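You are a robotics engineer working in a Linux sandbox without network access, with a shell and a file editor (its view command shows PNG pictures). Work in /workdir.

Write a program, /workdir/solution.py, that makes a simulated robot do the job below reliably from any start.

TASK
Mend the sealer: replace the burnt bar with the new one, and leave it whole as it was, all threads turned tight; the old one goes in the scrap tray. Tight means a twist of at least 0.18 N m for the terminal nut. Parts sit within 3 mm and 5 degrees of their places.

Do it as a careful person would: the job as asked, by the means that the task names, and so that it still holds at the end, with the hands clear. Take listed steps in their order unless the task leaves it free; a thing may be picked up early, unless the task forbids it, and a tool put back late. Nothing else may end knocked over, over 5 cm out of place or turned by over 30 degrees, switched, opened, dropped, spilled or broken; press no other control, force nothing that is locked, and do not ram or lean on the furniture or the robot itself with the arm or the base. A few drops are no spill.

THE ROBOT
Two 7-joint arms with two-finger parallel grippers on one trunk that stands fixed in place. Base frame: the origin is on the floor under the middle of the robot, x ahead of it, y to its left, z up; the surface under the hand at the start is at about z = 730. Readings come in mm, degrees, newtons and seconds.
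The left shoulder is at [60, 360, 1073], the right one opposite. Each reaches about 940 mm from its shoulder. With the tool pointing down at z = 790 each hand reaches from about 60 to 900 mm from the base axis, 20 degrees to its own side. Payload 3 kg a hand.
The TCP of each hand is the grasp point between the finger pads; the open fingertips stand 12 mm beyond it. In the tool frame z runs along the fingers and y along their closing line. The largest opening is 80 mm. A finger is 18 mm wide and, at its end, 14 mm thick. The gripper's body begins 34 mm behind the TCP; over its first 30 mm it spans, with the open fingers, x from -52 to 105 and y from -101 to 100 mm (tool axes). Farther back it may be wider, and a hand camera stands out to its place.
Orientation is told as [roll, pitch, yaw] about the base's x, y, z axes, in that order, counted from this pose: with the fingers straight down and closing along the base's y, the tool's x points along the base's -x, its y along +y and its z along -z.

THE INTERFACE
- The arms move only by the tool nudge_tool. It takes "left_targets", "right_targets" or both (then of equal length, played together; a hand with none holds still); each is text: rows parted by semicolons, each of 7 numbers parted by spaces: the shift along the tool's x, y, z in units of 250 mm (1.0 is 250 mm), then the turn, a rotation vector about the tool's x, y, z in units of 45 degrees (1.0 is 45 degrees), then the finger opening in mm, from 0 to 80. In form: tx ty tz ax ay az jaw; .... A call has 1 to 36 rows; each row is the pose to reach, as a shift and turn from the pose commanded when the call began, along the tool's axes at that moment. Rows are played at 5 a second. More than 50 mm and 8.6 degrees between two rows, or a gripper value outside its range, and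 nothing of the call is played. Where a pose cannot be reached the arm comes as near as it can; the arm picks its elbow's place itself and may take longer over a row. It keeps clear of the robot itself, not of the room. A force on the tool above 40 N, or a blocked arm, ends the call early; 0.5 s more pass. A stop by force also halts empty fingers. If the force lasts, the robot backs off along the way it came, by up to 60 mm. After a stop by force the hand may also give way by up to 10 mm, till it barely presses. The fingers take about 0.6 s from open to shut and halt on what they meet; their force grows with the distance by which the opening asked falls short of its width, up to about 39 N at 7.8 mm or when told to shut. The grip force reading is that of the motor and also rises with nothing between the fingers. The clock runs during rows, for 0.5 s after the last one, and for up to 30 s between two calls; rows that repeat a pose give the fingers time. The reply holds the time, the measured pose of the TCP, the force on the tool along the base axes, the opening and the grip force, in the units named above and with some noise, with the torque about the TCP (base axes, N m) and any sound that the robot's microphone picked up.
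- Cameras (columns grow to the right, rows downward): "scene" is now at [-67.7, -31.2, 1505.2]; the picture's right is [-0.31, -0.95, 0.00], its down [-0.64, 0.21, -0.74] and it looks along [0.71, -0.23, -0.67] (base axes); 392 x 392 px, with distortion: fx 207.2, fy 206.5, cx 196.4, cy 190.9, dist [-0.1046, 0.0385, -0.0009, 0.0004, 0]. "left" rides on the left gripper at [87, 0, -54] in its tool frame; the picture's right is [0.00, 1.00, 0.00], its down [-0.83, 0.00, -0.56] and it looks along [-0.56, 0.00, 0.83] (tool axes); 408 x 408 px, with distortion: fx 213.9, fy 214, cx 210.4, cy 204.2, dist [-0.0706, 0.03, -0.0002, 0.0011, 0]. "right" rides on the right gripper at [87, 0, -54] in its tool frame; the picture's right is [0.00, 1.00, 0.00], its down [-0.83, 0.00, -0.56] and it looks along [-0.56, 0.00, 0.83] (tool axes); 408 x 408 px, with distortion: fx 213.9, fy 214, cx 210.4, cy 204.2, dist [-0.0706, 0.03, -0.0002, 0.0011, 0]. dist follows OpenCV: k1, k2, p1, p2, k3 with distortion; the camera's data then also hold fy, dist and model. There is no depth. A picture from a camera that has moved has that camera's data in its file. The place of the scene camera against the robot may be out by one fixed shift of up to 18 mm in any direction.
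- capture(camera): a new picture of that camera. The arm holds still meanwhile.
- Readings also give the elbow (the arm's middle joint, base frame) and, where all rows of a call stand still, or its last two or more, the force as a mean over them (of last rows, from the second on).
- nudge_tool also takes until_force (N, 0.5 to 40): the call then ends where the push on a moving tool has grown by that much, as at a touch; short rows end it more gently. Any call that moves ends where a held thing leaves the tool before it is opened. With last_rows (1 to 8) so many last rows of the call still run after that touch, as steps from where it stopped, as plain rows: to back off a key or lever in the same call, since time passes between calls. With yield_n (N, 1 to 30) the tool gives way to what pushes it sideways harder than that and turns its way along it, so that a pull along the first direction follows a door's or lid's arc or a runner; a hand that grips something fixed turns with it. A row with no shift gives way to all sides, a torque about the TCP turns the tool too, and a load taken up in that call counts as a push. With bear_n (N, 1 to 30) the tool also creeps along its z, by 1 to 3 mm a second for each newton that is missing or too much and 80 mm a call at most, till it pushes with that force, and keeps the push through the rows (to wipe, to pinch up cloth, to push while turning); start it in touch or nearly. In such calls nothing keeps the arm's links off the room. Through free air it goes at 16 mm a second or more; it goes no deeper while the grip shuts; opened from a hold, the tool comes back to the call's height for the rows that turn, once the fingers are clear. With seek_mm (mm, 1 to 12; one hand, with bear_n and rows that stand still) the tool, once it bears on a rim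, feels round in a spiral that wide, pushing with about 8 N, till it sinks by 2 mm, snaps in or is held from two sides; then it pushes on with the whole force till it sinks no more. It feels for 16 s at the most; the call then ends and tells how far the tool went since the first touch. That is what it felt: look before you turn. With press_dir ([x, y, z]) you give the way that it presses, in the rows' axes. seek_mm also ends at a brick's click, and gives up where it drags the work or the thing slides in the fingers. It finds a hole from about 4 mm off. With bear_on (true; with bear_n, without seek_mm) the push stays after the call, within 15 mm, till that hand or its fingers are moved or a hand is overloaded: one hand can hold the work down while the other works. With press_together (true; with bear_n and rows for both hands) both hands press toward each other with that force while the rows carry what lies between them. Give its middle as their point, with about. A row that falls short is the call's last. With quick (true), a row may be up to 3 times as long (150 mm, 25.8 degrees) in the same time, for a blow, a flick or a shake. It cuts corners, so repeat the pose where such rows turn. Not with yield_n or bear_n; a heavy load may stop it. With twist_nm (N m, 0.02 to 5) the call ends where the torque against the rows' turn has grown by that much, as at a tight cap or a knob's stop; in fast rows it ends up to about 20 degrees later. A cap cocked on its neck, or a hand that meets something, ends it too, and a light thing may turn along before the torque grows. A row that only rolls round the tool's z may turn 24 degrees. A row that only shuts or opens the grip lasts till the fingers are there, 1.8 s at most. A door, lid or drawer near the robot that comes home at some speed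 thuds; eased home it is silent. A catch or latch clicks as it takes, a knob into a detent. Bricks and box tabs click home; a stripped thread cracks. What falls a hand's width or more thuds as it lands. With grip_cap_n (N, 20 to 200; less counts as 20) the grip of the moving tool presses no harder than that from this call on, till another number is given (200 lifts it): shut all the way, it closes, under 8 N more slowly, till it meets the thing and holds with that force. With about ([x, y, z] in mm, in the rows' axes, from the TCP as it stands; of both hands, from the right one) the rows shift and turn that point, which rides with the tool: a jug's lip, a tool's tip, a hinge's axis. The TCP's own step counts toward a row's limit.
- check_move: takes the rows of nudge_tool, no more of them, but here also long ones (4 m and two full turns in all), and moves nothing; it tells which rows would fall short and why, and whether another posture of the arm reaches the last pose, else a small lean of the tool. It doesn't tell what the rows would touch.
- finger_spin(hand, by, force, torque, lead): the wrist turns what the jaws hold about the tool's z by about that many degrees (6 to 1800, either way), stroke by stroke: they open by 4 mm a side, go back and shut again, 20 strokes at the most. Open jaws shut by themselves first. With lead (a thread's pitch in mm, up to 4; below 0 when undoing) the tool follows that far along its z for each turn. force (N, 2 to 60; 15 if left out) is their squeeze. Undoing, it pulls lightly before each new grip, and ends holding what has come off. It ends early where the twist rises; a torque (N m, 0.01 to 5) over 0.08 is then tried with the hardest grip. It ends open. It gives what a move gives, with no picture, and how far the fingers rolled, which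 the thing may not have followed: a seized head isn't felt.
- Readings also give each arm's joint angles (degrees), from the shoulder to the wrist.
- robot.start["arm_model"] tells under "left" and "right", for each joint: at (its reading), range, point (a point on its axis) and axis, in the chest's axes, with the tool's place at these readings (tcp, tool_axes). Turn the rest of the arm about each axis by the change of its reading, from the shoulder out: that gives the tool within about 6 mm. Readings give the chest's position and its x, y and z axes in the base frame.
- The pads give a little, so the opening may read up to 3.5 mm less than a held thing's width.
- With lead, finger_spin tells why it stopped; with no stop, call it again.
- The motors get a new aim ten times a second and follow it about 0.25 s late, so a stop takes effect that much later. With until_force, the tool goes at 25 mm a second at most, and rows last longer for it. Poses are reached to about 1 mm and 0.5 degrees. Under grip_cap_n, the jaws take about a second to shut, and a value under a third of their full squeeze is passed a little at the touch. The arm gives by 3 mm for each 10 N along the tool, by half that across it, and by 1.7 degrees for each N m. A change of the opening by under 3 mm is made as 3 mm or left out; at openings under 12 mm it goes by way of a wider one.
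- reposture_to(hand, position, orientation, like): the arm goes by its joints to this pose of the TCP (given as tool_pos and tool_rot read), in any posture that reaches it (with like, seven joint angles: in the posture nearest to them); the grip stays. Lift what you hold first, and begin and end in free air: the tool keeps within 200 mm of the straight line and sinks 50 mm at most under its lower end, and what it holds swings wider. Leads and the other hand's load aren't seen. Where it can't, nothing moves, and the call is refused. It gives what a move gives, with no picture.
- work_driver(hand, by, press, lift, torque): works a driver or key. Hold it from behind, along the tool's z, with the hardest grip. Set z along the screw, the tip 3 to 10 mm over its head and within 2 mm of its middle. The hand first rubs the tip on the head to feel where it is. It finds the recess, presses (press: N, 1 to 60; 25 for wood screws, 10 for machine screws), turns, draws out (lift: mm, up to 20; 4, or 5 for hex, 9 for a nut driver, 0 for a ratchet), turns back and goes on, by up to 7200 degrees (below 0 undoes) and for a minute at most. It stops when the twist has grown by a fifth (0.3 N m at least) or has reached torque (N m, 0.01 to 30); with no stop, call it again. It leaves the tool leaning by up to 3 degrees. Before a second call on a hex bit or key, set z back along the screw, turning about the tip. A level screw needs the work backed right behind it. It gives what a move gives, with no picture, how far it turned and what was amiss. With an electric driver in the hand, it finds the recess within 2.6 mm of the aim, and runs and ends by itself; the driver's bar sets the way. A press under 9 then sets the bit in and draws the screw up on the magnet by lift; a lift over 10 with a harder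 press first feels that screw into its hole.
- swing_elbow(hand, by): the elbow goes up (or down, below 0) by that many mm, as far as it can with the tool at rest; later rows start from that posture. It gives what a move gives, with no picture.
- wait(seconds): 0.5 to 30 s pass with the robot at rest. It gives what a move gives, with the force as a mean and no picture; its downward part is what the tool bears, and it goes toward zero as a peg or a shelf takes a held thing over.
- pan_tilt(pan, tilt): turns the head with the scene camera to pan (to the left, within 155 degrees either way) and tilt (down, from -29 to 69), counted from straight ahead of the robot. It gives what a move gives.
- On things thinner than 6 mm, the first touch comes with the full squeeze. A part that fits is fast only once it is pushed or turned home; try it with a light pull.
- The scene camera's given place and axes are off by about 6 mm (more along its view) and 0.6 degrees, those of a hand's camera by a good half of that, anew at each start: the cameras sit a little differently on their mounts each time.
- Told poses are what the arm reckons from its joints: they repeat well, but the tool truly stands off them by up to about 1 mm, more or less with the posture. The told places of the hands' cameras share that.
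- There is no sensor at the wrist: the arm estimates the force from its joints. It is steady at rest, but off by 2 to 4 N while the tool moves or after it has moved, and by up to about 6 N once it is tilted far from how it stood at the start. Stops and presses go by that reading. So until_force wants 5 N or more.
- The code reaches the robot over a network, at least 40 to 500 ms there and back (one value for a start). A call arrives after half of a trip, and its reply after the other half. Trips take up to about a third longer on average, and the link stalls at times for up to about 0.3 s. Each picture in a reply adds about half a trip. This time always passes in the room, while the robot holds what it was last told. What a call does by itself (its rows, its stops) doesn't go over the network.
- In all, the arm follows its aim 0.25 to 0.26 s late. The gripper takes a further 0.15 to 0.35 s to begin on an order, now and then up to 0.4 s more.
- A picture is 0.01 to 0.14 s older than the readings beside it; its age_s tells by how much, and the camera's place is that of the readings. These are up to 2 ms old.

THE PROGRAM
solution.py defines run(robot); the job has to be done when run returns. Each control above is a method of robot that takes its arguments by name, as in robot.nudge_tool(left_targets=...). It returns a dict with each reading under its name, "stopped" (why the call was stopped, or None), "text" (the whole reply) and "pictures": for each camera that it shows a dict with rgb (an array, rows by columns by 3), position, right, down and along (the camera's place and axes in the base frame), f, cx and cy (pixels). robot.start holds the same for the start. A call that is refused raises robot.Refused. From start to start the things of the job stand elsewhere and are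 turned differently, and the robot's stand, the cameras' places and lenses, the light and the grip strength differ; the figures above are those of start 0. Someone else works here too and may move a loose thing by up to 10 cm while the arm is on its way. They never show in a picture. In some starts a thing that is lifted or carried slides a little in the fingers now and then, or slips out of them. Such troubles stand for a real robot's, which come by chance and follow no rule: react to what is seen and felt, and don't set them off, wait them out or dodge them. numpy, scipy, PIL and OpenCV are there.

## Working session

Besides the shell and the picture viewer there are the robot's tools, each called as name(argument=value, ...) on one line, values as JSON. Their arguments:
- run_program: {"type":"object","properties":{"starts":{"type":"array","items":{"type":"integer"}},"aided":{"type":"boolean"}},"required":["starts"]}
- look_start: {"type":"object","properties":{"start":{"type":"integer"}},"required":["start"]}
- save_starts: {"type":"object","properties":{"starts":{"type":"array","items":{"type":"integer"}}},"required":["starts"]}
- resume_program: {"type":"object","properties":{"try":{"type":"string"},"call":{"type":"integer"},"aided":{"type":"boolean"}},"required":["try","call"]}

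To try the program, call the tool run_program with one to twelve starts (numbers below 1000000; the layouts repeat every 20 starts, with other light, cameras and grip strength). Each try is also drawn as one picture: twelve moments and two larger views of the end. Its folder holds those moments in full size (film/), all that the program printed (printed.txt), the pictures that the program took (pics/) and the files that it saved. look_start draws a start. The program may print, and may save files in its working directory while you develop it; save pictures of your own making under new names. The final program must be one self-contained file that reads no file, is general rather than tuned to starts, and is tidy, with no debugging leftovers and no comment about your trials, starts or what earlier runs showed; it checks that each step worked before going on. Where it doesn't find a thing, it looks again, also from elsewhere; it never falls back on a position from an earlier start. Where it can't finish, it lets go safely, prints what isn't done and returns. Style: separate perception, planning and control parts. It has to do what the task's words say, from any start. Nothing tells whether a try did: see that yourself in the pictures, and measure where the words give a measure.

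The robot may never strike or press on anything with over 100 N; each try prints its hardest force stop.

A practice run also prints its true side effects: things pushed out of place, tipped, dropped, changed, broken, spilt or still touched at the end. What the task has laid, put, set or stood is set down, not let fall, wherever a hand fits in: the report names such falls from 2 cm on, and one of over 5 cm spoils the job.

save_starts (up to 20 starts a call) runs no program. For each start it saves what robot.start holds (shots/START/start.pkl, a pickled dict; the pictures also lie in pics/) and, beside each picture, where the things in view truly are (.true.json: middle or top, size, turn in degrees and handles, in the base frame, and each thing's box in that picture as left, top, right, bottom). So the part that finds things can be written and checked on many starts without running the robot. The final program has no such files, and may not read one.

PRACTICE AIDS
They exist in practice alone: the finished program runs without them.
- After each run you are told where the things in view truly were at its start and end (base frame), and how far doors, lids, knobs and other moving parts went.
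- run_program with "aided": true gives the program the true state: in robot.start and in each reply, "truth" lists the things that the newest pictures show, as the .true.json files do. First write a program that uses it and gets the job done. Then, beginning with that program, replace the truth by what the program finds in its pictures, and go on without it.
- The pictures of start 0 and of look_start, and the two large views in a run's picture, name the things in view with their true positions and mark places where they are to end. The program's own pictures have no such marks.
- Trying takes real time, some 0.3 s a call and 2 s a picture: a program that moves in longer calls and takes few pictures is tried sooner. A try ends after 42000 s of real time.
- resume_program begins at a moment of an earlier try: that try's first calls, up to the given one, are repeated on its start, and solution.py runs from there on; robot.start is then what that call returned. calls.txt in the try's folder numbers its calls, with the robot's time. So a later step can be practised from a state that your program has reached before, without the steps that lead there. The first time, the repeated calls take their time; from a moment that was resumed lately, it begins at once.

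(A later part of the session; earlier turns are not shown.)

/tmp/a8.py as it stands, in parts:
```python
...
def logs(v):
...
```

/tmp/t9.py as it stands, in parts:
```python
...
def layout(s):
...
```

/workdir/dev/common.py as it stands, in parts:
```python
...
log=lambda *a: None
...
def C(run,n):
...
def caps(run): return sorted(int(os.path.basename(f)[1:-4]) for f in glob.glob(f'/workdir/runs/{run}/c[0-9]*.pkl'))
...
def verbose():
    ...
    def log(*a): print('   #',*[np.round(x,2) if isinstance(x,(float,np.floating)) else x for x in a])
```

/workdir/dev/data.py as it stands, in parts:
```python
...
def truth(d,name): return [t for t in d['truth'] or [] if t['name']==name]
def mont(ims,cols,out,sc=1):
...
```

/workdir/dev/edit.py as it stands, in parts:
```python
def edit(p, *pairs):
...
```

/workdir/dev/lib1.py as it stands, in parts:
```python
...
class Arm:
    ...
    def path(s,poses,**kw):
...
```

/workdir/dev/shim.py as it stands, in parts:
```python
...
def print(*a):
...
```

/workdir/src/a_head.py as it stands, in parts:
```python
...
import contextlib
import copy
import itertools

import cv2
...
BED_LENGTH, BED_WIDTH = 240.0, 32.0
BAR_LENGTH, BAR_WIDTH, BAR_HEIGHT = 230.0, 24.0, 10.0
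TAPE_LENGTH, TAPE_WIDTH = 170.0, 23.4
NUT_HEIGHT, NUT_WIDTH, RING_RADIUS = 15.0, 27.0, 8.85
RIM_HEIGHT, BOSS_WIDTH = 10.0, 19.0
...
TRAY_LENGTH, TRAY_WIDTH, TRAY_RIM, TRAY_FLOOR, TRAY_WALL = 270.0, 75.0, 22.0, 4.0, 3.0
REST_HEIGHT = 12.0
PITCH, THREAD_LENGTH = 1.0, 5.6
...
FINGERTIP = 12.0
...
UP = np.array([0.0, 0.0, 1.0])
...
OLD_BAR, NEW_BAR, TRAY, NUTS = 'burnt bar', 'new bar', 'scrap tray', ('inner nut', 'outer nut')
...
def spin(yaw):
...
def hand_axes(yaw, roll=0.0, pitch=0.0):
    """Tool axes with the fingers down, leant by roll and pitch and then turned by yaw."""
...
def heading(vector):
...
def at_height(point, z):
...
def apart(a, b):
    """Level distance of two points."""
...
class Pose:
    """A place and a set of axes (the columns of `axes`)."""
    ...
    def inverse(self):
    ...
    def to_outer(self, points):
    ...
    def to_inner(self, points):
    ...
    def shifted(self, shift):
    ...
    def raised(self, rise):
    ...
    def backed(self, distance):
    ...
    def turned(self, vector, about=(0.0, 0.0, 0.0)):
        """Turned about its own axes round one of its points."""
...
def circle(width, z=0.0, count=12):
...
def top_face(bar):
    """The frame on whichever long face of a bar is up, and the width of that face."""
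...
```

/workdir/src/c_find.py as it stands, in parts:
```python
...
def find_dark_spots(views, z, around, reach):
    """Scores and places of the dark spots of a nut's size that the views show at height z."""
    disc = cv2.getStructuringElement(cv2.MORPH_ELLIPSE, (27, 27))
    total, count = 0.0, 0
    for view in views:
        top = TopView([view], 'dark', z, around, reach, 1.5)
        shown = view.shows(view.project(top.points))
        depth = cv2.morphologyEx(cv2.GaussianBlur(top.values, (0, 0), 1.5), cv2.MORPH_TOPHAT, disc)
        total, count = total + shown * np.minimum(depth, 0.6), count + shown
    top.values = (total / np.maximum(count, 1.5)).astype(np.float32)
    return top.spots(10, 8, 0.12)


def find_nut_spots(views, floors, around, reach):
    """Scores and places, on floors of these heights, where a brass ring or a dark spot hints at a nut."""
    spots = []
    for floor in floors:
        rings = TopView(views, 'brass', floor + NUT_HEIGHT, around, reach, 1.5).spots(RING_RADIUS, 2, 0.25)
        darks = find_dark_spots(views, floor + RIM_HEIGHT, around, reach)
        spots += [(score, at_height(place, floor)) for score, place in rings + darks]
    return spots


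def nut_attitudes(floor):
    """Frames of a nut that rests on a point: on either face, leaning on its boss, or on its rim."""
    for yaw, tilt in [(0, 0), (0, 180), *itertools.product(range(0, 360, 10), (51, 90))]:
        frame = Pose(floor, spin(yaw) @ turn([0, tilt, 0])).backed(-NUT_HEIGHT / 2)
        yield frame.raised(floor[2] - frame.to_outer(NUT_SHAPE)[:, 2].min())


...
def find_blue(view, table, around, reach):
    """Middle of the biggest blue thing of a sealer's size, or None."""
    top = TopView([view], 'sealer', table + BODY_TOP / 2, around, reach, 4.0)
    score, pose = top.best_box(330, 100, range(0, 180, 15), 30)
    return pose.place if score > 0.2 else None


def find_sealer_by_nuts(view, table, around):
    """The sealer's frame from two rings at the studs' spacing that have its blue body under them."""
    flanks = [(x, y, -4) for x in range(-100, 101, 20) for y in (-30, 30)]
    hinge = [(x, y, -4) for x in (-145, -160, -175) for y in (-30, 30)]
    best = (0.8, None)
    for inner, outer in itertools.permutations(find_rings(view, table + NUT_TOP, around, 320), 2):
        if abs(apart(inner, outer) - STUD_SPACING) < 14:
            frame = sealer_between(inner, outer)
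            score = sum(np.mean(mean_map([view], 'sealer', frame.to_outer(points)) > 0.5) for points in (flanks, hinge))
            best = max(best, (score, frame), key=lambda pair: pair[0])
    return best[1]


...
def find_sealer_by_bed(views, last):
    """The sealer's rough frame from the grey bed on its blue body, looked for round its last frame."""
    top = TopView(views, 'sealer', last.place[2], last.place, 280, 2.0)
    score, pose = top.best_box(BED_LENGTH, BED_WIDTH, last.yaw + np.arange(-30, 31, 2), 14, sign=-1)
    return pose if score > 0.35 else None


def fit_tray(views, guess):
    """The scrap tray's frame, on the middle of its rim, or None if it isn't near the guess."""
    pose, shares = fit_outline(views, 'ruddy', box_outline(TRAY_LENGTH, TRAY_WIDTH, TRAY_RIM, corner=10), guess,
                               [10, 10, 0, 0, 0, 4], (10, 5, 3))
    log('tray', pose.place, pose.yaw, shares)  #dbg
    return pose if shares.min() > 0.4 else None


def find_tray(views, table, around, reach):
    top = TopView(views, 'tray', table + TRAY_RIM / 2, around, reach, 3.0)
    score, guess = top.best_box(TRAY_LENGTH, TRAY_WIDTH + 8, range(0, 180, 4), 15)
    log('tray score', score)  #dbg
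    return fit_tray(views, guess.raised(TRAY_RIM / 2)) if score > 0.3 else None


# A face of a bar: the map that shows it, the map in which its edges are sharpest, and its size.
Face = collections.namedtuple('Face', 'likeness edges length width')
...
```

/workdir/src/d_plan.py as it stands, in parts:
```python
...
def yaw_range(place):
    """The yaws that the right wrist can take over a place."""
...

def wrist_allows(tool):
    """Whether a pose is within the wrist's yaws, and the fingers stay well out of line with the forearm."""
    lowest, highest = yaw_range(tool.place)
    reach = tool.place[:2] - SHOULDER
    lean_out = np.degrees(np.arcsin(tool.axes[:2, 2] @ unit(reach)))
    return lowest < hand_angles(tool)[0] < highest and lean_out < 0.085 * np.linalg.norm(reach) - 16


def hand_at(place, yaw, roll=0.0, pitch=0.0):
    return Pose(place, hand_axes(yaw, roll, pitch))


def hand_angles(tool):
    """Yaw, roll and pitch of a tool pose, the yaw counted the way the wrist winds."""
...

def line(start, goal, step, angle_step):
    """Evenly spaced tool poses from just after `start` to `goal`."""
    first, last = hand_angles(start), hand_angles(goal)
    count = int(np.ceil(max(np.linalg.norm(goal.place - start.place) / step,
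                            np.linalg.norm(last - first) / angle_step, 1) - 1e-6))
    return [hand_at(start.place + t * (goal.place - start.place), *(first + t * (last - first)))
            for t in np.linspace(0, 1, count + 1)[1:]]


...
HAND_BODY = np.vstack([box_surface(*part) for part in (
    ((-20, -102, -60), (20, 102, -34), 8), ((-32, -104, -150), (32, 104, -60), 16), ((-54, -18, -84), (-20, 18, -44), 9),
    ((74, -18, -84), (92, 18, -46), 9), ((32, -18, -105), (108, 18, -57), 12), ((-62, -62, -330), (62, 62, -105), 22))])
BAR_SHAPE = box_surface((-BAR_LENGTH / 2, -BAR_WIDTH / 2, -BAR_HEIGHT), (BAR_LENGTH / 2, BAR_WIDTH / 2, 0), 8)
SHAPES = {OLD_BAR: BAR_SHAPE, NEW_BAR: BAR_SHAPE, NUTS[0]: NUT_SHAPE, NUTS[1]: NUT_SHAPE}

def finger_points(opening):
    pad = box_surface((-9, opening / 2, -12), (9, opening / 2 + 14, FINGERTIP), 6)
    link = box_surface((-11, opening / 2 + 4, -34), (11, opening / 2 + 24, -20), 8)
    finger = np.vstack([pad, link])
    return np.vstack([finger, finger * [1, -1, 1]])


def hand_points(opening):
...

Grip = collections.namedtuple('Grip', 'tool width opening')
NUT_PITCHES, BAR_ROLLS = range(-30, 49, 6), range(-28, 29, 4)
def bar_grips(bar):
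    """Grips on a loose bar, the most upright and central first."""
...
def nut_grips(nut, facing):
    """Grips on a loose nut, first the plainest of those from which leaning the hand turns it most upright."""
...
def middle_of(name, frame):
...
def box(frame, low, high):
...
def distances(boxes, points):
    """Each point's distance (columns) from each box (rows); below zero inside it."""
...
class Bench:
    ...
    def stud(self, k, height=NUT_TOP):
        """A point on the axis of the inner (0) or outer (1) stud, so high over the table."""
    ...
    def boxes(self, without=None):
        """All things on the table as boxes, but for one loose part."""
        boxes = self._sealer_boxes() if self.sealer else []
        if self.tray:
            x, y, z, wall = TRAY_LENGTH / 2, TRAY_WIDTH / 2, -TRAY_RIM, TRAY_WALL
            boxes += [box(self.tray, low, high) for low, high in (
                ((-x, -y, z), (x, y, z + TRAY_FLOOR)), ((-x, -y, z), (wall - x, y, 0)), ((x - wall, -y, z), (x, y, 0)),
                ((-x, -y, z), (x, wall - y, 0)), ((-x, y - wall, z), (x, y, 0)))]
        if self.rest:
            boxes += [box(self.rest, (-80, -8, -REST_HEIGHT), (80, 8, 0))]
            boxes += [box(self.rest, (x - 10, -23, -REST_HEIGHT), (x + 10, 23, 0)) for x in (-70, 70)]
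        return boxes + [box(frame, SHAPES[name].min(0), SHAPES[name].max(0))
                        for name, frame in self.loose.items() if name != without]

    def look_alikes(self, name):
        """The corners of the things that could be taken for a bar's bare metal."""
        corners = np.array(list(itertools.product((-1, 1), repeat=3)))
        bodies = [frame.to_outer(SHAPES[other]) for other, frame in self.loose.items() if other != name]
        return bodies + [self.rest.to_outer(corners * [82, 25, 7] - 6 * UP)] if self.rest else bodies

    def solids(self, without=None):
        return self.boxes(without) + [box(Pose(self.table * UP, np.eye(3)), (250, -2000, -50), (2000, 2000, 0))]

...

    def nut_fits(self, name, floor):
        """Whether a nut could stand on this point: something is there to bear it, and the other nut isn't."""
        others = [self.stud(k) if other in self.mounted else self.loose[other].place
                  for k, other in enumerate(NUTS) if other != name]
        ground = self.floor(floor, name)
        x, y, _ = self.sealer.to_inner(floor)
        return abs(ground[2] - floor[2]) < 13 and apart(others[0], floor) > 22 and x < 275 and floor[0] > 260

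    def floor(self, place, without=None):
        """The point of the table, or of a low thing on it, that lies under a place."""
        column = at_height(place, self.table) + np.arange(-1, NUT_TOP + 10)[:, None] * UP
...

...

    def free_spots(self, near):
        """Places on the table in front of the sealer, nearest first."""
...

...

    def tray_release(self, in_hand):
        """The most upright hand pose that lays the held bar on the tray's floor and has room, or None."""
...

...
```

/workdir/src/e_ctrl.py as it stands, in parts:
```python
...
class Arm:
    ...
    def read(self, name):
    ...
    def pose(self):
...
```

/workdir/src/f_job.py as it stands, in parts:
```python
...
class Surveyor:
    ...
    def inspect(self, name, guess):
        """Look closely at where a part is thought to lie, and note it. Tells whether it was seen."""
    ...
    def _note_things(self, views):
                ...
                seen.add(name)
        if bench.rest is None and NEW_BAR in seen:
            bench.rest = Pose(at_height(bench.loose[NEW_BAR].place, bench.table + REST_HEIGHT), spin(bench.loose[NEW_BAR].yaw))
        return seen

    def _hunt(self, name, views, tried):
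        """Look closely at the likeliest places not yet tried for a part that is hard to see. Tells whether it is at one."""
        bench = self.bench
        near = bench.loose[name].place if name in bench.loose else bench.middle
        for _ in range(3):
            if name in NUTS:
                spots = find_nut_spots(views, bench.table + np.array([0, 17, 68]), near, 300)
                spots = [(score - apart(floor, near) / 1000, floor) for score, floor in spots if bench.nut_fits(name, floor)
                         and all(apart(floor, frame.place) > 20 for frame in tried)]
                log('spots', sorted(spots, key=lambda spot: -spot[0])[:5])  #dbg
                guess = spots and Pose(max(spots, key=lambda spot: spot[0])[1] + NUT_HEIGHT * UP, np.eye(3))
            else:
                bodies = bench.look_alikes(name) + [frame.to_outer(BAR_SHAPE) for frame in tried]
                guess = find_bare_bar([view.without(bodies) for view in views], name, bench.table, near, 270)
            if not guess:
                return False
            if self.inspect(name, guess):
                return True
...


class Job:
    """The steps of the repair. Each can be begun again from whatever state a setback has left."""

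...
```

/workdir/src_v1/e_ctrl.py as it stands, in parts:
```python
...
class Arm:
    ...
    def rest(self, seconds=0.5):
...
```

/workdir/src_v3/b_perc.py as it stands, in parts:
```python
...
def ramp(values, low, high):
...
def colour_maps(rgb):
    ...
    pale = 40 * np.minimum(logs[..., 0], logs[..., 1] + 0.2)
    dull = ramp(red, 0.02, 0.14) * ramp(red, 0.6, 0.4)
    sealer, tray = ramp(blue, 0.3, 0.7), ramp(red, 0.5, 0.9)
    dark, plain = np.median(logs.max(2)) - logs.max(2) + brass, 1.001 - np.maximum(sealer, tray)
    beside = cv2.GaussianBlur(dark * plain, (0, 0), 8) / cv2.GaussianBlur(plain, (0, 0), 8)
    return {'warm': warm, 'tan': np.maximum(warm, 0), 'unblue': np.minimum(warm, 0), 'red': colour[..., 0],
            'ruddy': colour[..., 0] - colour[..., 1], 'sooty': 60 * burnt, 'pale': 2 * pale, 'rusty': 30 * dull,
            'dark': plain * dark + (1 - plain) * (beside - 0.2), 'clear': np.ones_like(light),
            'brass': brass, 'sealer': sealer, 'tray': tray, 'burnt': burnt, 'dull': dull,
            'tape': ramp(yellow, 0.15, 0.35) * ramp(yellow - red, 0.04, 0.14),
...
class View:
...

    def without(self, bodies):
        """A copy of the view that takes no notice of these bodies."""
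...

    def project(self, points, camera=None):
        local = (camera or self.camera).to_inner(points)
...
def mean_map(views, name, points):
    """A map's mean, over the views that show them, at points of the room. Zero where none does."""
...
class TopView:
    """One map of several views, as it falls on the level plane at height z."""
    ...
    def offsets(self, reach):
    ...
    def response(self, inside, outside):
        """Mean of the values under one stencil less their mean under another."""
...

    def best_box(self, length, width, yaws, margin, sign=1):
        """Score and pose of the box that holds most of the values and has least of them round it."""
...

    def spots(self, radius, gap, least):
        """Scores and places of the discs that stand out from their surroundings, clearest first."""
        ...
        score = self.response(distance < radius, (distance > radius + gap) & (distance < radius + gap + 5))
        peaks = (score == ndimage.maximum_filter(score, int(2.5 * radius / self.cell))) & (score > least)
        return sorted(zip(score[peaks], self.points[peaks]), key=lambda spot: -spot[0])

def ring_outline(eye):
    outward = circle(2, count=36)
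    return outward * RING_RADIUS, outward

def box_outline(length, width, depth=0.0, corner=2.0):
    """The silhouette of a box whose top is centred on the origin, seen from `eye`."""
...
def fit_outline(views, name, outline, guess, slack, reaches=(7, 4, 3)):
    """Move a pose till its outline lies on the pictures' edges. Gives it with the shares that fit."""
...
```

View /workdir/v/a.png

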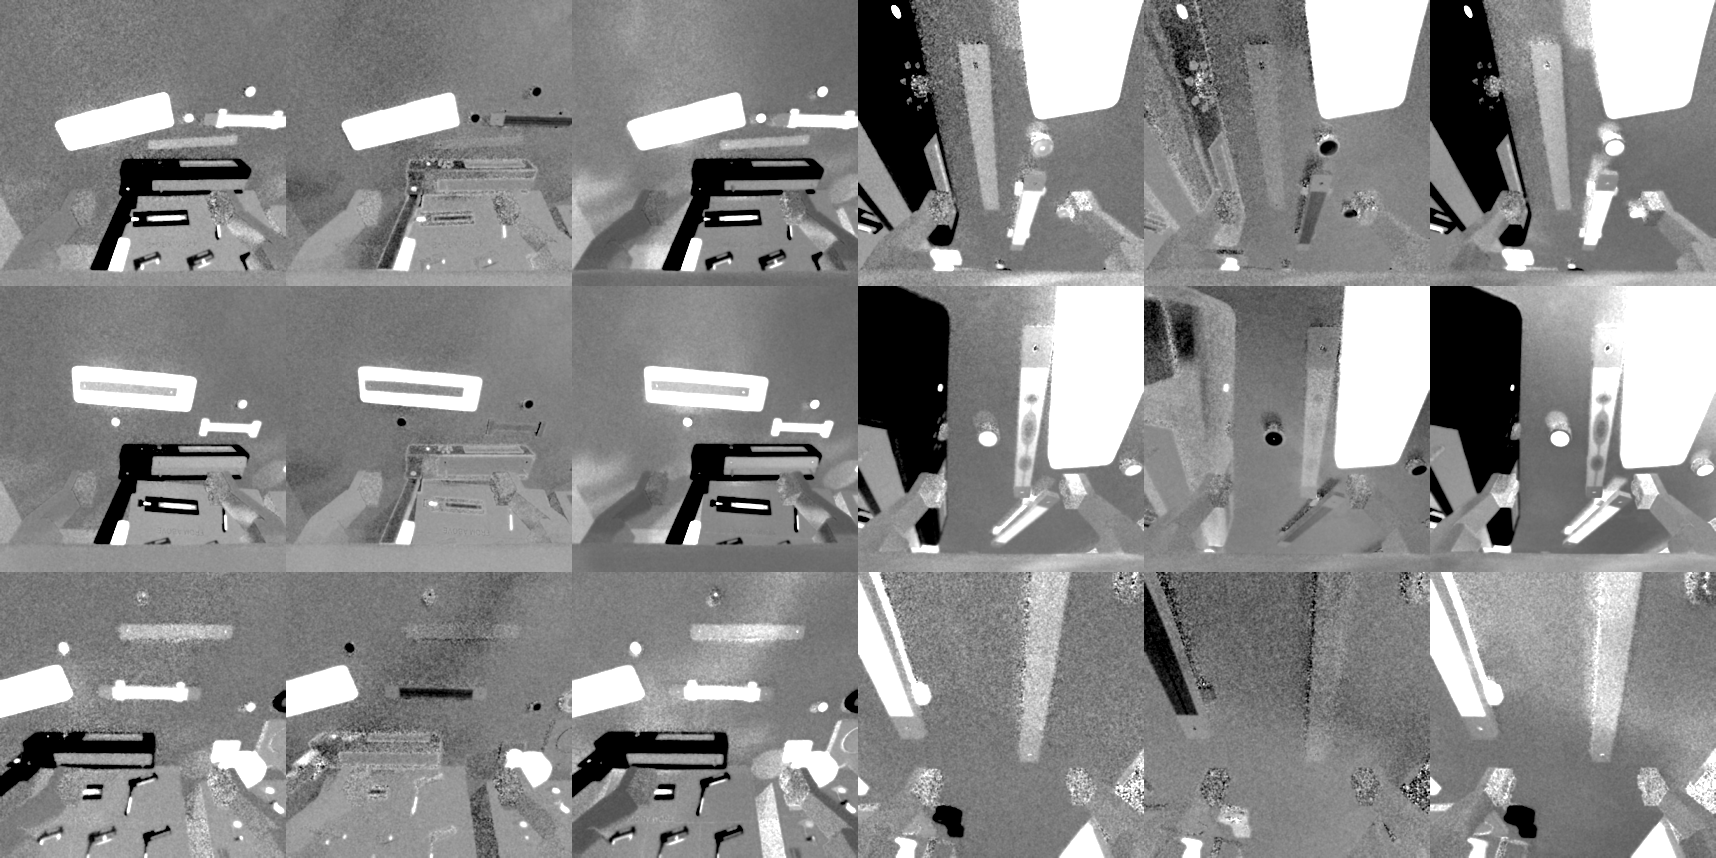

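```bash
cd /workdir; python3 - <<'E'
import sys; sys.path.insert(0,'dev')
from edit import edit
edit('b_perc.py',
("    dull = ramp(red, 0.02, 0.14) * ramp(red, 0.6, 0.4)\n",""),
("""    dark, plain = np.median(logs.max(2)) - logs.max(2) + brass, 1.001 - np.maximum(sealer, tray)
""","""    dark, plain = np.median(logs.max(2)) - logs.max(2) + brass, 1.001 - np.maximum(sealer, tray)
    wood = ramp(red, 0.12, 0.22) * ramp(red, 0.6, 0.45) * ramp(yellow, 0.15, 0.3) * ramp(light, -0.8, -0.5)
    dull = 6 * np.clip(red, -0.06, 0.16) * ramp(red, 0.6, 0.4) * ramp(blue, 0.5, 0.2) * (1 - wood)
"""),
("'burnt': burnt, 'dull': dull,","'burnt': burnt, 'dull': dull, 'wood': wood * ramp(yellow - red, 0.2, 0.1),"),
(("    def without(self","    def project"),""),
(("    def best_box(self","    def spots"),'''    def peaks(self, score, spacing, least):
        """The cells of a score's peaks, highest first."""
        cells = np.argwhere((score == ndimage.maximum_filter(score, int(spacing / self.cell))) & (score > least))
        return sorted(map(tuple, cells), key=lambda cell: -score[cell])

    def boxes(self, length, width, yaws, margin, least, sign=1):
        """Scores and poses of the boxes that stand out from their surroundings, clearest first."""
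        x, y = self.offsets(length / 2 + width / 2 + margin)
        scores = []
        for c, s in zip(np.cos(np.radians(yaws)), np.sin(np.radians(yaws))):
            beyond = np.maximum(abs(x * c + y * s) - length / 2, abs(y * c - x * s) - width / 2)
            scores.append(sign * self.response(beyond <= 0, (beyond > 0) & (beyond < margin)))
        score, which = np.max(scores, 0), np.argmax(scores, 0)
        return [(score[cell], Pose(self.points[cell], spin(yaws[which[cell]]))) for cell in self.peaks(score, 50, least)]

    def best_box(self, *shape, least, sign=1):
        return next((pose for _, pose in self.boxes(*shape, least, sign)), None)

'''),
(("        peaks = (score == ndimage.maximum_filter(score, int(2.5","\n\ndef ring_outline"),
 "        return [(score[cell], self.points[cell]) for cell in self.peaks(score, 2.5 * radius, least)]\n"),
)
edit('a_head.py',("import copy\n",""),("REST_HEIGHT = 12.0","REST_LENGTH, REST_WIDTH, REST_HEIGHT = 156.0, 16.0, 12.0"))
edit('c_find.py',
(("    score, pose = top.best_box(330","\n\ndef find_sealer_by_nuts"),"    pose = top.best_box(330, 100, range(0, 180, 15), 30, least=0.2)\n    return pose and pose.place\n"),
(("    score, pose = top.best_box(BED_LENGTH","\n\ndef fit_tray"),"    return top.best_box(BED_LENGTH, BED_WIDTH, last.yaw + np.arange(-30, 31, 2), 14, least=0.35, sign=-1)\n"),
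(("    score, guess = top.best_box(TRAY_LENGTH","# A face of a bar"),'''    guess = top.best_box(TRAY_LENGTH, TRAY_WIDTH + 8, range(0, 180, 4), 15, least=0.3)
    return guess and fit_tray(views, guess.raised(TRAY_RIM / 2))


def find_rest(views, last):
    """The frame on top of the wooden bar rest, looked for round its last frame, or None."""
    top = TopView(views, 'wood', last.place[2], last.place, 200, 2.0)
    return top.best_box(REST_LENGTH, REST_WIDTH, last.yaw + np.arange(-45, 46, 3), 12, least=0.4)


'''),
(("def find_nut_spots","def nut_attitudes"),'''def guess_nuts(views, table, around, reach):
    """Scores and frames for where a brass ring or a dark spot hints at a nut, on the table or on a thing."""
    guesses = []
    for floor in table + np.array([0, 17, 68]):
        rings = TopView(views, 'brass', floor + NUT_HEIGHT, around, reach, 1.5).spots(RING_RADIUS, 2, 0.25)
        darks = find_dark_spots(views, floor + RIM_HEIGHT, around, reach)
        guesses += [(score, Pose(at_height(place, floor + NUT_HEIGHT), np.eye(3))) for score, place in rings + darks]
    return guesses


'''),
(("# A face of a bar",None),'''# A face of a bar: the map that shows it, the map in which its edges are sharpest, its size, and how far
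# down the bar's flanks look the same.
Face = collections.namedtuple('Face', 'likeness edges length width depth', defaults=[0.0])
TAPED = {OLD_BAR: Face('burnt', 'sooty', TAPE_LENGTH, TAPE_WIDTH), NEW_BAR: Face('tape', 'tan', TAPE_LENGTH, TAPE_WIDTH)}
BARE = {OLD_BAR: [Face('dull', 'rusty', BAR_LENGTH, *size) for size in itertools.permutations((BAR_WIDTH, BAR_HEIGHT))],
        NEW_BAR: [Face('white', 'pale', BAR_LENGTH, width) for width in (BAR_WIDTH, BAR_HEIGHT)]}


def fit_face(views, face, guess, slack, reaches):
    """The frame on the middle of a bar's face, and the shares of its outline that fit."""
    return fit_outline(views, face.edges, box_outline(face.length, face.width, face.depth), guess, slack, reaches)


def guess_faces(views, face, heights, around, reach, least):
    """Scores and frames for where a level face may be at one of the heights, the likeliest first."""
    tops = (TopView(views, face.likeness, z, around, reach, 2.5) for z in heights)
    return sorted((guess for top in tops for guess in top.boxes(face.length, face.width, range(0, 180, 3), 10, least)),
                  key=lambda guess: -guess[0])


def guess_bare_bars(views, name, table, around, reach):
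    """Scores and frames for the upper face of a bar that shows its metal, flat or on edge."""
    return guess_faces(views, BARE[name][0]._replace(width=20), table + np.array([12, 24, 74]), around, reach, 0.15)


def find_taped_bar(views, name, table, around, reach):
    """The frame of a bar that lies or leans with its tape up, or None."""
    guesses = guess_faces(views, TAPED[name], table + np.array([12, 26, 48, 72, 92]), around, reach, 0.35)
    fits = [fit_face(views, TAPED[name], guess, [10, 10, 15, 1, 12, 5], (10, 7, 4, 3)) for _, guess in guesses[:3]]
    frame, shares = max(fits, key=lambda fit: fit[1].min(), default=(None, np.zeros(2)))
    log('bar', name, np.array([g[0] for g in guesses[:3]]), frame and (frame.place, frame.yaw, frame.tilt), shares)  #dbg
    return frame if shares.min() > 0.5 and frame.place[2] > table + 4 else None


def standing_out(views, face, frame):
    """By how much more the views look like a face at its frame than just beside it."""
    def likeness(*offsets):
        return np.mean(mean_map(facing, face.likeness, frame.to_outer([(x, y, 0) for x in range(-80, 81, 8) for y in offsets])))
    facing, beside = [view for view in views if frame.to_inner(view.camera.place)[2] > 0], face.width / 2 + 7
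    return likeness(-face.width / 4, 0, face.width / 4) - likeness(-beside, beside)


def fit_bar(views, name, guess, table):
    """A bar's frame from close views along it, given the rough frame of the face that is up, or None."""
    slack, reaches, taped = [6, 6, 8, 3, 5, 3], (16, 8, 4, 3), TAPED[name]
    frame, shares = fit_face(views, taped, guess, slack, reaches)
    log('taped', frame.place, frame.yaw, frame.axes[:, 2], shares, standing_out(views, taped, frame))  #dbg
    if shares[1] > 0.6 and shares[0] > 0.3 and standing_out(views, taped, frame) > 0.5:
        return frame
    for bare in BARE[name]:
        depth = BAR_WIDTH + BAR_HEIGHT - bare.width
        frame, shares = fit_face(views, bare, guess.raised(max(table + depth - guess.place[2], 0)), slack, reaches)
        log('bare', bare.width, frame.place, frame.yaw, frame.axes[:, 2], shares, standing_out(views, bare, frame), standing_out(views, taped, frame))  #dbg
        if shares[1] > 0.6 and shares[0] > 0.3 and standing_out(views, bare, frame) > 0.15 and frame.place[2] > table + depth - 5:
            if bare.width == BAR_WIDTH:
                return frame if name == OLD_BAR else frame.turned([180, 0, 0], (0, 0, -depth / 2))
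            sides = [frame.backed(depth / 2).turned([roll, 0, 0]).backed(-BAR_HEIGHT / 2) for roll in (90, -90)]
            return max(sides, key=lambda side: standing_out(views, taped, side))
    return None


def see_bar(views, name, guess, table):
    """The frame of the bar that close views show at or near a guess for its upper face, or None."""
    def guesses():
        yield guess
        yield find_taped_bar(views, name, table, guess.place, 160)
        yield from (face for _, face in guess_bare_bars(views, name, table, guess.place, 160)[:2])
    return next(filter(None, (fit_bar(views, name, face, table) for face in guesses() if face)), None)
'''))
edit('d_plan.py',
(("    def look_alikes(self","    def solids(self"),""),
(("    def nut_fits(self","    def floor(self"),'''    def could_lie(self, name, frame):
        """Whether a part could lie about there: in the work area, borne by something, and not where another is."""
        shape, middle = frame.to_outer(SHAPES[name]), middle_of(name, frame)
        others = [middle_of(other, pose) for other, pose in self.loose.items() if other != name]
        others += [self.stud(k) for k in (0, 1) if NUTS[k] in self.mounted and name in NUTS]
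        half = 0 if name in NUTS else 0.4 * BAR_LENGTH
        floors = [self.floor(middle + along * frame.axes[:, 0], name)[2] for along in (-half, 0, half)]
        return (min(floors) - 13 < shape[:, 2].min() < max(floors) + 16 and all(apart(other, middle) > 20 for other in others)
                and self.sealer.to_inner(middle)[0] < 275 and (middle - self.sealer.place) @ self.front > -70 and middle[0] > 260)

'''),
("box(self.rest, (-80, -8, -REST_HEIGHT), (80, 8, 0))]","box(self.rest, (-80, -8, -REST_HEIGHT), (80, 8, 0))]"),
)
edit('f_job.py',
(("    def _hunt(self","class Job:"),'''    def _hunt(self, name, views, tried):
        """Look closely at the likeliest places not yet tried for a part that is hard to see. Tells whether it is at one."""
        bench = self.bench
        near = bench.loose[name].place if name in bench.loose else bench.middle
        guesses = guess_nuts(views, bench.table, near, 300) if name in NUTS else guess_bare_bars(views, name, bench.table, near, 300)
        guesses.sort(key=lambda guess: apart(guess[1].place, near) / 600 - guess[0])
        log('guesses', [(score, frame.place, frame.yaw) for score, frame in guesses if bench.could_lie(name, frame)][:4])  #dbg
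        fresh = (frame for _, frame in guesses
                 if all(apart(frame.place, place) > 20 for place in tried) and bench.could_lie(name, frame))
        for frame in itertools.islice(fresh, 3):
            if self.inspect(name, frame):
                return True
            tried.append(frame.place)
        return False


'''),
("""        if bench.rest is None and NEW_BAR in seen:
""","""        if bench.rest:
            bench.rest = find_rest(views, bench.rest) or bench.rest
            log('rest', bench.rest.place, bench.rest.yaw)  #dbg
        elif NEW_BAR in seen:
"""))
E
cat > /tmp/b2.py <<'E'
exec(open('/workdir/dev/common.py').read())
def surv(run,after): return [C(run,n) for n in [n for n in caps(run) if n>after and ('survey' in C(run,n).who[:3] or '_stands' in C(run,n).who)][:3]]
if __name__=='__main__':
  for run,after,name,near in (('025_start40',149,OLD_BAR,(637,-144)),('025_start41',104,OLD_BAR,(500,-300)),('025_start41',130,NEW_BAR,(687,-145)),('025_start49',211,OLD_BAR,(500,-236)),('024_start20',140,OLD_BAR,(450,20)),('021_start28',133,NEW_BAR,(527,-139)),('021_start20',109,OLD_BAR,(555,-236)),('021_start26',110,OLD_BAR,(688,-145)),('025_start41',151,NEW_BAR,(550,-120))):
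    views=surv(run,after); B=bench(views[0]); near=np.array([*near,730.])
    print(run,name,[t['centre'] for v in views for t in truth(v.d,name)][:1],'rest',[(t['centre'],t['yaw']) for v in views for t in truth(v.d,'bar rest')][:1],[(s,p.place,p.yaw) for s,p in TopView(views,'wood',B.rest.place[2],B.rest.place,200,2.).boxes(156,16,B.rest.yaw+np.arange(-45,46,3),12,.1)[:1]])
    g=guess_bare_bars(views,name,B.table,near,300); g.sort(key=lambda guess: apart(guess[1].place, near) / 600 - guess[0])
    print('   ',[(round(float(s),2),*f.place.astype(int).tolist(),int(f.yaw)) for s,f in g if B.could_lie(name,f)][:6])
  verbose(); n20=[n for n in caps('024_start20') if n>140]
  for run,ns,name,g in (('025_start40',(164,166),OLD_BAR,(595,-160,742,93)),('025_start40',(159,161),OLD_BAR,(797,-207,802,90)),('025_start49',(225,227),OLD_BAR,(502,-236,738,103)),('024_start20',n20[-2:],OLD_BAR,(407,22,744,93)),('021_start20',(119,),OLD_BAR,(563,-228,750,103)),('025_start41',(140,142),NEW_BAR,(653,-147,802,87))):
    print(run); f=see_bar([C(run,n) for n in ns],name,Pose(g[:3],spin(g[3])),730.5)
E
python3 /tmp/b2.py 2>&1 | sed -e 's/np.float32//g; s/array//g'
```

```text
025_start40 burnt bar [[595.0, -160.0, 735.0]] rest [([533.0, -28.0, 736.0], -91.0)] [((0.20670961), ([546.82, -19.79, 741.9 ]), 88.87481797269466)]
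    [(0.36, 594, -159, 741, 92), (0.33, 589, -156, 753, 92), (0.22, 679, -144, 803, 89), (0.22, 564, -276, 741, 108), (0.16, 539, -196, 741, 105), (0.15, 539, -196, 753, 105)]
025_start41 burnt bar [] rest [] [((0.15709588), ([611.3, -64.2, 742.4]), 88.24269284238218)]
    [(0.4, 495, -315, 754, 87), (0.38, 492, -320, 742, 87), (0.23, 542, -307, 754, 87), (0.23, 542, -337, 742, 84), (0.22, 450, -315, 742, 84), (0.2, 452, -300, 754, 84)]
025_start41 new bar [] rest [] [((0.67862886), ([593.3, -58.2, 742.4]), 88.24269284238218)]
    [(0.48, 652, -147, 804, 87), (0.59, 497, -295, 754, 87), (0.15, 659, -92, 742, 89), (0.29, 579, -237, 754, 89), (0.28, 579, -237, 742, 92), (0.25, 709, -275, 804, 153)]
025_start49 burnt bar [[502.0, -235.0, 735.0]] rest [([459.0, -40.0, 736.0], -102.0)] [((0.15528786), ([473.  , -39.46, 742.4 ]), 78.19274081190078)]
    [(0.55, 507, -258, 742, 102), (0.53, 505, -256, 754, 102), (0.16, 450, -228, 742, 177), (0.23, 422, -341, 742, 108), (0.22, 430, -356, 754, 111), (0.24, 630, -143, 804, 89)]
024_start20 burnt bar [] rest [] [((0.18157838), ([547.07, -15.64, 742.4 ]), 88.77626565499018)]
    [(0.29, 407, 22, 742, 89), (0.28, 410, 17, 754, 89), (0.18, 517, 0, 742, 87), (0.17, 515, -5, 754, 87), (0.16, 547, -42, 742, 87), (0.22, 680, -142, 804, 89)]
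021_start28 new bar [[530.0, -137.0, 742.0]] rest [([474.0, -137.0, 736.0], -88.0)] [((0.6521433), ([ 475.76, -139.68,  742.7 ]), 90.48826455645732)]
    [(0.65, 529, -139, 742, 84), (0.63, 527, -139, 754, 84), (0.49, 682, -149, 804, 92), (0.21, 572, -191, 742, 87), (0.23, 609, -171, 742, 96), (0.19, 569, -189, 754, 87)]
021_start20 burnt bar [[562.0, -225.0, 748.0]] rest [([533.0, -28.0, 736.0], -91.0)] [((0.19205362), ([547.06, -20.56, 742.4 ]), 88.58027035845589)]
    [(0.56, 567, -251, 754, 102), (0.54, 570, -248, 742, 102), (0.17, 482, -273, 754, 99), (0.17, 482, -276, 742, 99), (0.21, 495, -363, 754, 105), (0.22, 680, -146, 804, 89)]
021_start26 burnt bar [[688.0, -146.0, 799.0]] rest [([515.0, -60.0, 736.0], -75.0)] [((0.17610277), ([529.25, -57.93, 742.3 ]), 104.91645299064602)]
    [(0.56, 685, -145, 804, 89), (0.24, 580, -332, 754, 81), (0.25, 583, -337, 742, 81), (0.18, 510, -85, 742, 108), (0.16, 510, -90, 754, 108), (0.18, 495, -45, 742, 105)]
025_start41 new bar [] rest [] [((0.5750097), ([611.3, -58.2, 742.4]), 94.24269284238218)]
    [(0.67, 582, -117, 742, 89), (0.57, 580, -117, 754, 89), (0.47, 580, -202, 754, 89), (0.62, 497, -300, 742, 87), (0.5, 682, -147, 804, 92), (0.4, 652, -87, 754, 89)]
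025_start40
   # taped [ 598.56 -158.57  746.76] 91.19 [ 0.   -0.04  1.  ] [0.02 0.01] 0.0
   # bare 24.0 [ 595.   -159.95  740.32] 93.55 [0.01 0.01 1.  ] [0.76 0.9 ] 0.42 0.0
025_start40
   # taped [ 797.77 -207.17  791.68] 92.36 [ 0.01 -0.01  1.  ] [0.   0.26] 0.01
   # bare 24.0 [ 798.15 -204.18  800.01] 92.45 [0.21 0.01 0.98] [0.32 0.49] 0.09 0.03
   # bare 10.0 [ 799.55 -201.07  812.13] 90.57 [-0.12  0.16  0.98] [0.5  0.43] 0.01 0.03
   # bar burnt bar [] None [0. 0.]
025_start49
   # taped [ 492.02 -239.03  753.92] 105.99 [-0.15 -0.17  0.97] [0.65 0.18] 0.1
   # bare 24.0 [ 502.18 -236.19  742.91] 103.02 [-0.1  -0.02  0.99] [0.66 0.89] 0.64 0.05
024_start20
   # taped [406.33  40.65 738.88] 90.12 [-0.02  0.01  1.  ] [0.33 0.3 ] 0.0
   # bare 24.0 [405.88  23.51 740.27] 90.37 [-0.05  0.    1.  ] [0.75 0.59] 0.44 0.0
   # bare 10.0 [406.63   2.92 753.86] 91.11 [-0.08  0.06  0.99] [0.62 0.19] 0.2 0.01
   # bar burnt bar [] None [0. 0.]
   # taped [406.75  62.   731.82] 89.5 [-0.02  0.13  0.99] [0.17 0.19] 0.0
   # bare 24.0 [405.63  63.61 740.45] 90.35 [-0.05 -0.    1.  ] [0.04 0.54] 0.46 0.0
   # bare 10.0 [405.    59.07 749.29] 90.66 [-0.02  0.11  0.99] [0.   0.27] 0.25 0.01
   # taped [406.37  40.96 738.56] 90.07 [-0.04  0.01  1.  ] [0.37 0.27] 0.01
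   # bare 24.0 [405.89  23.51 740.27] 90.37 [-0.05  0.    1.  ] [0.79 0.59] 0.44 0.0
   # bare 10.0 [404.77   5.11 751.5 ] 90.0 [0.05 0.06 1.  ] [0.67 0.27] 0.2 -0.01
021_start20
   # taped [ 561.59 -230.31  737.72] 103.92 [-0.06  0.25  0.97] [0.  0.3] 0.27
   # bare 24.0 [ 565.88 -241.67  752.45] 102.8 [-0.01 -0.02  1.  ] [1.   0.68] 0.57 0.23
025_start41
   # taped [ 658.86 -118.52  801.64] 89.9 [-0.22  0.    0.98] [0.25 0.74] 0.0
   # bare 24.0 [ 658.43 -148.27  800.26] 89.99 [-0.27 -0.    0.96] [1. 1.] 0.54 0.0
```

```bash
cd /workdir; python3 - <<'E'
import sys; sys.path.insert(0,'dev')
from edit import edit
edit('b_perc.py',("'rusty': 30 * dull,","'rusty': 30 * cv2.GaussianBlur(dull, (0, 0), 1),"))
edit('c_find.py',("if shares[1] > 0.6 and shares[0] > 0.3 and standing_out(views, bare, frame) > 0.15 and","if shares[1] > 0.5 and shares[0] > 0.3 and standing_out(views, bare, frame) > 0.2 and"))
edit('d_plan.py',
(("def wrist_allows","def hand_at(place"),""),
("def line(start",'''def wrist_allows(tool):
    lowest, highest = yaw_range(tool.place)
    return lowest < hand_angles(tool)[0] < highest


def line(start'''),
(("    def free_spots(self","    def tray_release"),'''    def grips(self, name, frame, stride=1):
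        """The grips that the hand has room for on a part that lies at a frame, best first. A stride skips some."""
        solids = [solid for solid in self.solids(name) if distances([solid], frame.place[None]).min() < 330]
        grips = nut_grips(frame, heading(-self.front)) if name in NUTS else bar_grips(frame)
        for grip in itertools.islice(grips, 0, None, stride):
            if wrist_allows(grip.tool) and all(distances(solids, grip.tool.backed(distance).to_outer(points)).min() > margin
                                               for points, margin in ((finger_points(grip.opening), 1.2), (HAND_BODY, 4))
                                               for distance in (0, 12, 30)):
                yield grip

    def _slides(self, name):
        """The shifts by which a loose part can slide over the table, shortest first."""
        frame, boxes, shifts = self.loose[name], self.boxes(name), []
        shape = frame.to_outer(SHAPES[name])
        gaps = np.minimum(distances(boxes, shape).min(1), 4) - 2
        for way in circle(2, count=24) @ spin(frame.yaw).T:
            for shift in np.arange(5, 201, 5)[:, None] * way:
                if (distances(boxes, shape + shift).min(1) < gaps).any() or not self.in_work_area(frame.place + shift):
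                    break
                shifts.append(shift)
        return sorted((shift for shift in shifts if round(np.linalg.norm(shift)) % 20 == 0), key=np.linalg.norm)

    def _press(self, name, shift):
        """A pose with the fingertips on top of a loose part, from which the hand has room for a shift, or None."""
        frame = self.loose[name]
        shape = frame.to_outer(SHAPES[name])
        if name in NUTS:
            tops, yaws = [at_height(shape.mean(0), shape[:, 2].max())], range(0, 360, 30)
        else:
            tops, yaws = top_face(frame)[0].to_outer([(x, 0, 0) for x in (0, 45, -45)]), (frame.yaw - 90, frame.yaw + 90)
        for top, pitch, yaw in itertools.product(tops, (0, -10, 10, -20, 20), yaws):
            axes = hand_axes(yaw, 0, pitch)
            tool = Pose(top - axes @ (-9 * np.sign(pitch), 0, FINGERTIP), axes)
            way = [tool.backed(30)] + [tool.shifted(t * shift) for t in np.linspace(0, 1, 6)]
            if wrist_allows(tool) and all(self.room([pose], hand_points(DRAG_OPENINGS[name]), name) > 2.5 for pose in way):
                return tool
        return None

    def drags(self, name):
        """Fingertip poses and shifts that pull a hemmed-in part to where it can be gripped, else into more room."""
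        def room(shift):
            return np.mean(np.minimum(distances(boxes, frame.to_outer(SHAPES[name]) + shift).min(0), 80))
        frame, boxes, shifts = self.loose[name], self.boxes(name), self._slides(name)
        freeing = (shift for shift in shifts if len(list(itertools.islice(self.grips(name, frame.shifted(shift), 29), 3))) == 3)
        for shift in itertools.chain(freeing, sorted(shifts, key=room, reverse=True)):
            tool = self._press(name, shift)
            if tool:
                yield tool, shift

    def parkings(self, name, in_hand, opening, near):
        """Hand poses that set a held part on the open table, as nearly upright as the hand can lean, best first."""
        def lowest(lean, points):
            return (points @ hand_axes(0, *lean)[2]).min()

        def merit(lean):
            up = (hand_axes(0, *lean) @ in_hand.axes)[2, 2]
            return (up if name in NUTS else max(up, -up - 0.3)) - 0.001 * np.hypot(*lean)
        shape, boxes = in_hand.to_outer(SHAPES[name]), self.boxes()
        tips = np.vstack([shape, finger_points(opening)])
        leans = [(0, pitch) for pitch in NUT_PITCHES] if name in NUTS else [(roll, 0) for roll in BAR_ROLLS]
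        lean = max((lean for lean in leans if lowest(lean, HAND_BODY) > lowest(lean, tips) + 4), key=merit, default=(0, 0))
        axes = hand_axes(heading(-self.front) if name in NUTS and abs(lean[1]) < 10 else self.sealer.yaw, *lean)
        spots = [self.sealer.place + along * self.sealer.axes[:, 0] + out * self.front
                 for along in range(-200, 201, 20) for out in range(170, 371, 20)]
        spots = sorted((spot for spot in spots if spot[0] > 330), key=lambda spot: apart(spot, near))
        for (least, most), spot in itertools.product(((60, np.inf), (40, 60), (24, 40), (14, 24)), spots):
            tool = Pose(at_height(spot - axes @ shape.mean(0), self.table - lowest(lean, tips)), axes)
            if least < distances(boxes, tool.to_outer(shape)).min() <= most and distances(boxes, tool.to_outer(HAND_BODY)).min() > 9:
                yield tool

'''),
("""        return (min(floors) - 13 < shape[:, 2].min() < max(floors) + 16 and all(apart(other, middle) > 20 for other in others)
                and self.sealer.to_inner(middle)[0] < 275 and (middle - self.sealer.place) @ self.front > -70 and middle[0] > 260)
""","""        return (self.in_work_area(middle) and min(floors) - 13 < shape[:, 2].min() < max(floors) + 16
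                and all(apart(other, middle) > 20 for other in others))
"""),
("    def could_lie(self",'''    def in_work_area(self, place):
        return abs(self.sealer.to_inner(place)[0]) < 275 and (place - self.sealer.place) @ self.front > -70 and place[0] > 280

    def could_lie(self'''),
("def finger_points(opening):","@functools.lru_cache\ndef finger_points(opening):"),
("Grip = collections","DRAG_OPENINGS = {OLD_BAR: 70.0, NEW_BAR: 70.0, NUTS[0]: 0.0, NUTS[1]: 0.0}\nGrip = collections"),
)
edit('a_head.py',("import itertools\n","import functools\nimport itertools\n"))
E
python3 /tmp/b2.py 2>&1 | sed -e 's/np.float32//g; s/array//g' | grep -v '^    \[\|rest' | grep -v taped
cat > /tmp/b3.py <<'E'
exec(open('/tmp/t9.py').read().split("if __name__")[0])
def parked(s):
    B=layout(s); ih=hand_at(-UP,0).inverse()
    for k in (0,1):
        B.mounted.remove(NUTS[k]); t=next(B.parkings(NUTS[k],ih,44,B.stud(k))); B.loose[NUTS[k]]=t@ih
    B.mounted.remove(OLD_BAR); return B
def plot(B,extra=()):
    im=np.full((330,400,3),255,np.uint8); P=lambda p:np.stack([(250-p[:,1])*.5,(880-p[:,0])*.5],1).astype(np.int32)
    for f,h in B.boxes():
        if max(h)>300: continue
        cv2.polylines(im,[cv2.convexHull(P(f.to_outer(h*np.array(list(itertools.product((-1,1),repeat=3))))))],True,(0,0,0))
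    for pts,c in extra: cv2.polylines(im,[cv2.convexHull(P(pts))],True,c)
    return im[40:300]
if __name__=='__main__':
    ims=[]
    for s in range(20):
        B=parked(s); ih=hand_at(UP,0).inverse(); ex=[]
        t=next(B.parkings(OLD_BAR,ih,38,B.sealer.place),None)
        if t: ex.append(((t@ih).to_outer(BAR_SHAPE),(255,0,0)))
        ims.append(plot(B,ex))
    mont(ims,4,'v/a.png')
E
python3 /tmp/b3.py
```

```text
025_start40
   # bare 24.0 [ 595.04 -159.91  740.38] 93.55 [0.02 0.01 1.  ] [0.77 0.96] 0.42 0.0
025_start40
   # bare 24.0 [ 797.37 -203.88  798.63] 92.46 [-0.    0.01  1.  ] [0.22 0.48] 0.11 0.03
   # bare 10.0 [ 797.35 -202.83  813.86] 91.01 [-0.36  0.13  0.92] [0.21 0.48] -0.01 0.02
   # bar burnt bar [] None [0. 0.]
025_start49
   # bare 24.0 [ 502.21 -236.28  742.85] 103.04 [-0.1  -0.02  0.99] [0.57 0.88] 0.64 0.05
024_start20
   # bare 24.0 [406.    23.65 740.38] 90.38 [-0.04  0.    1.  ] [0.88 0.6 ] 0.44 0.0
021_start20
   # bare 24.0 [ 565.81 -241.18  752.18] 102.77 [-0.   -0.02  1.  ] [1.   0.74] 0.56 0.24
025_start41
   # bare 24.0 [ 658.43 -148.27  800.26] 89.99 [-0.27 -0.    0.96] [1. 1.] 0.54 0.0
```

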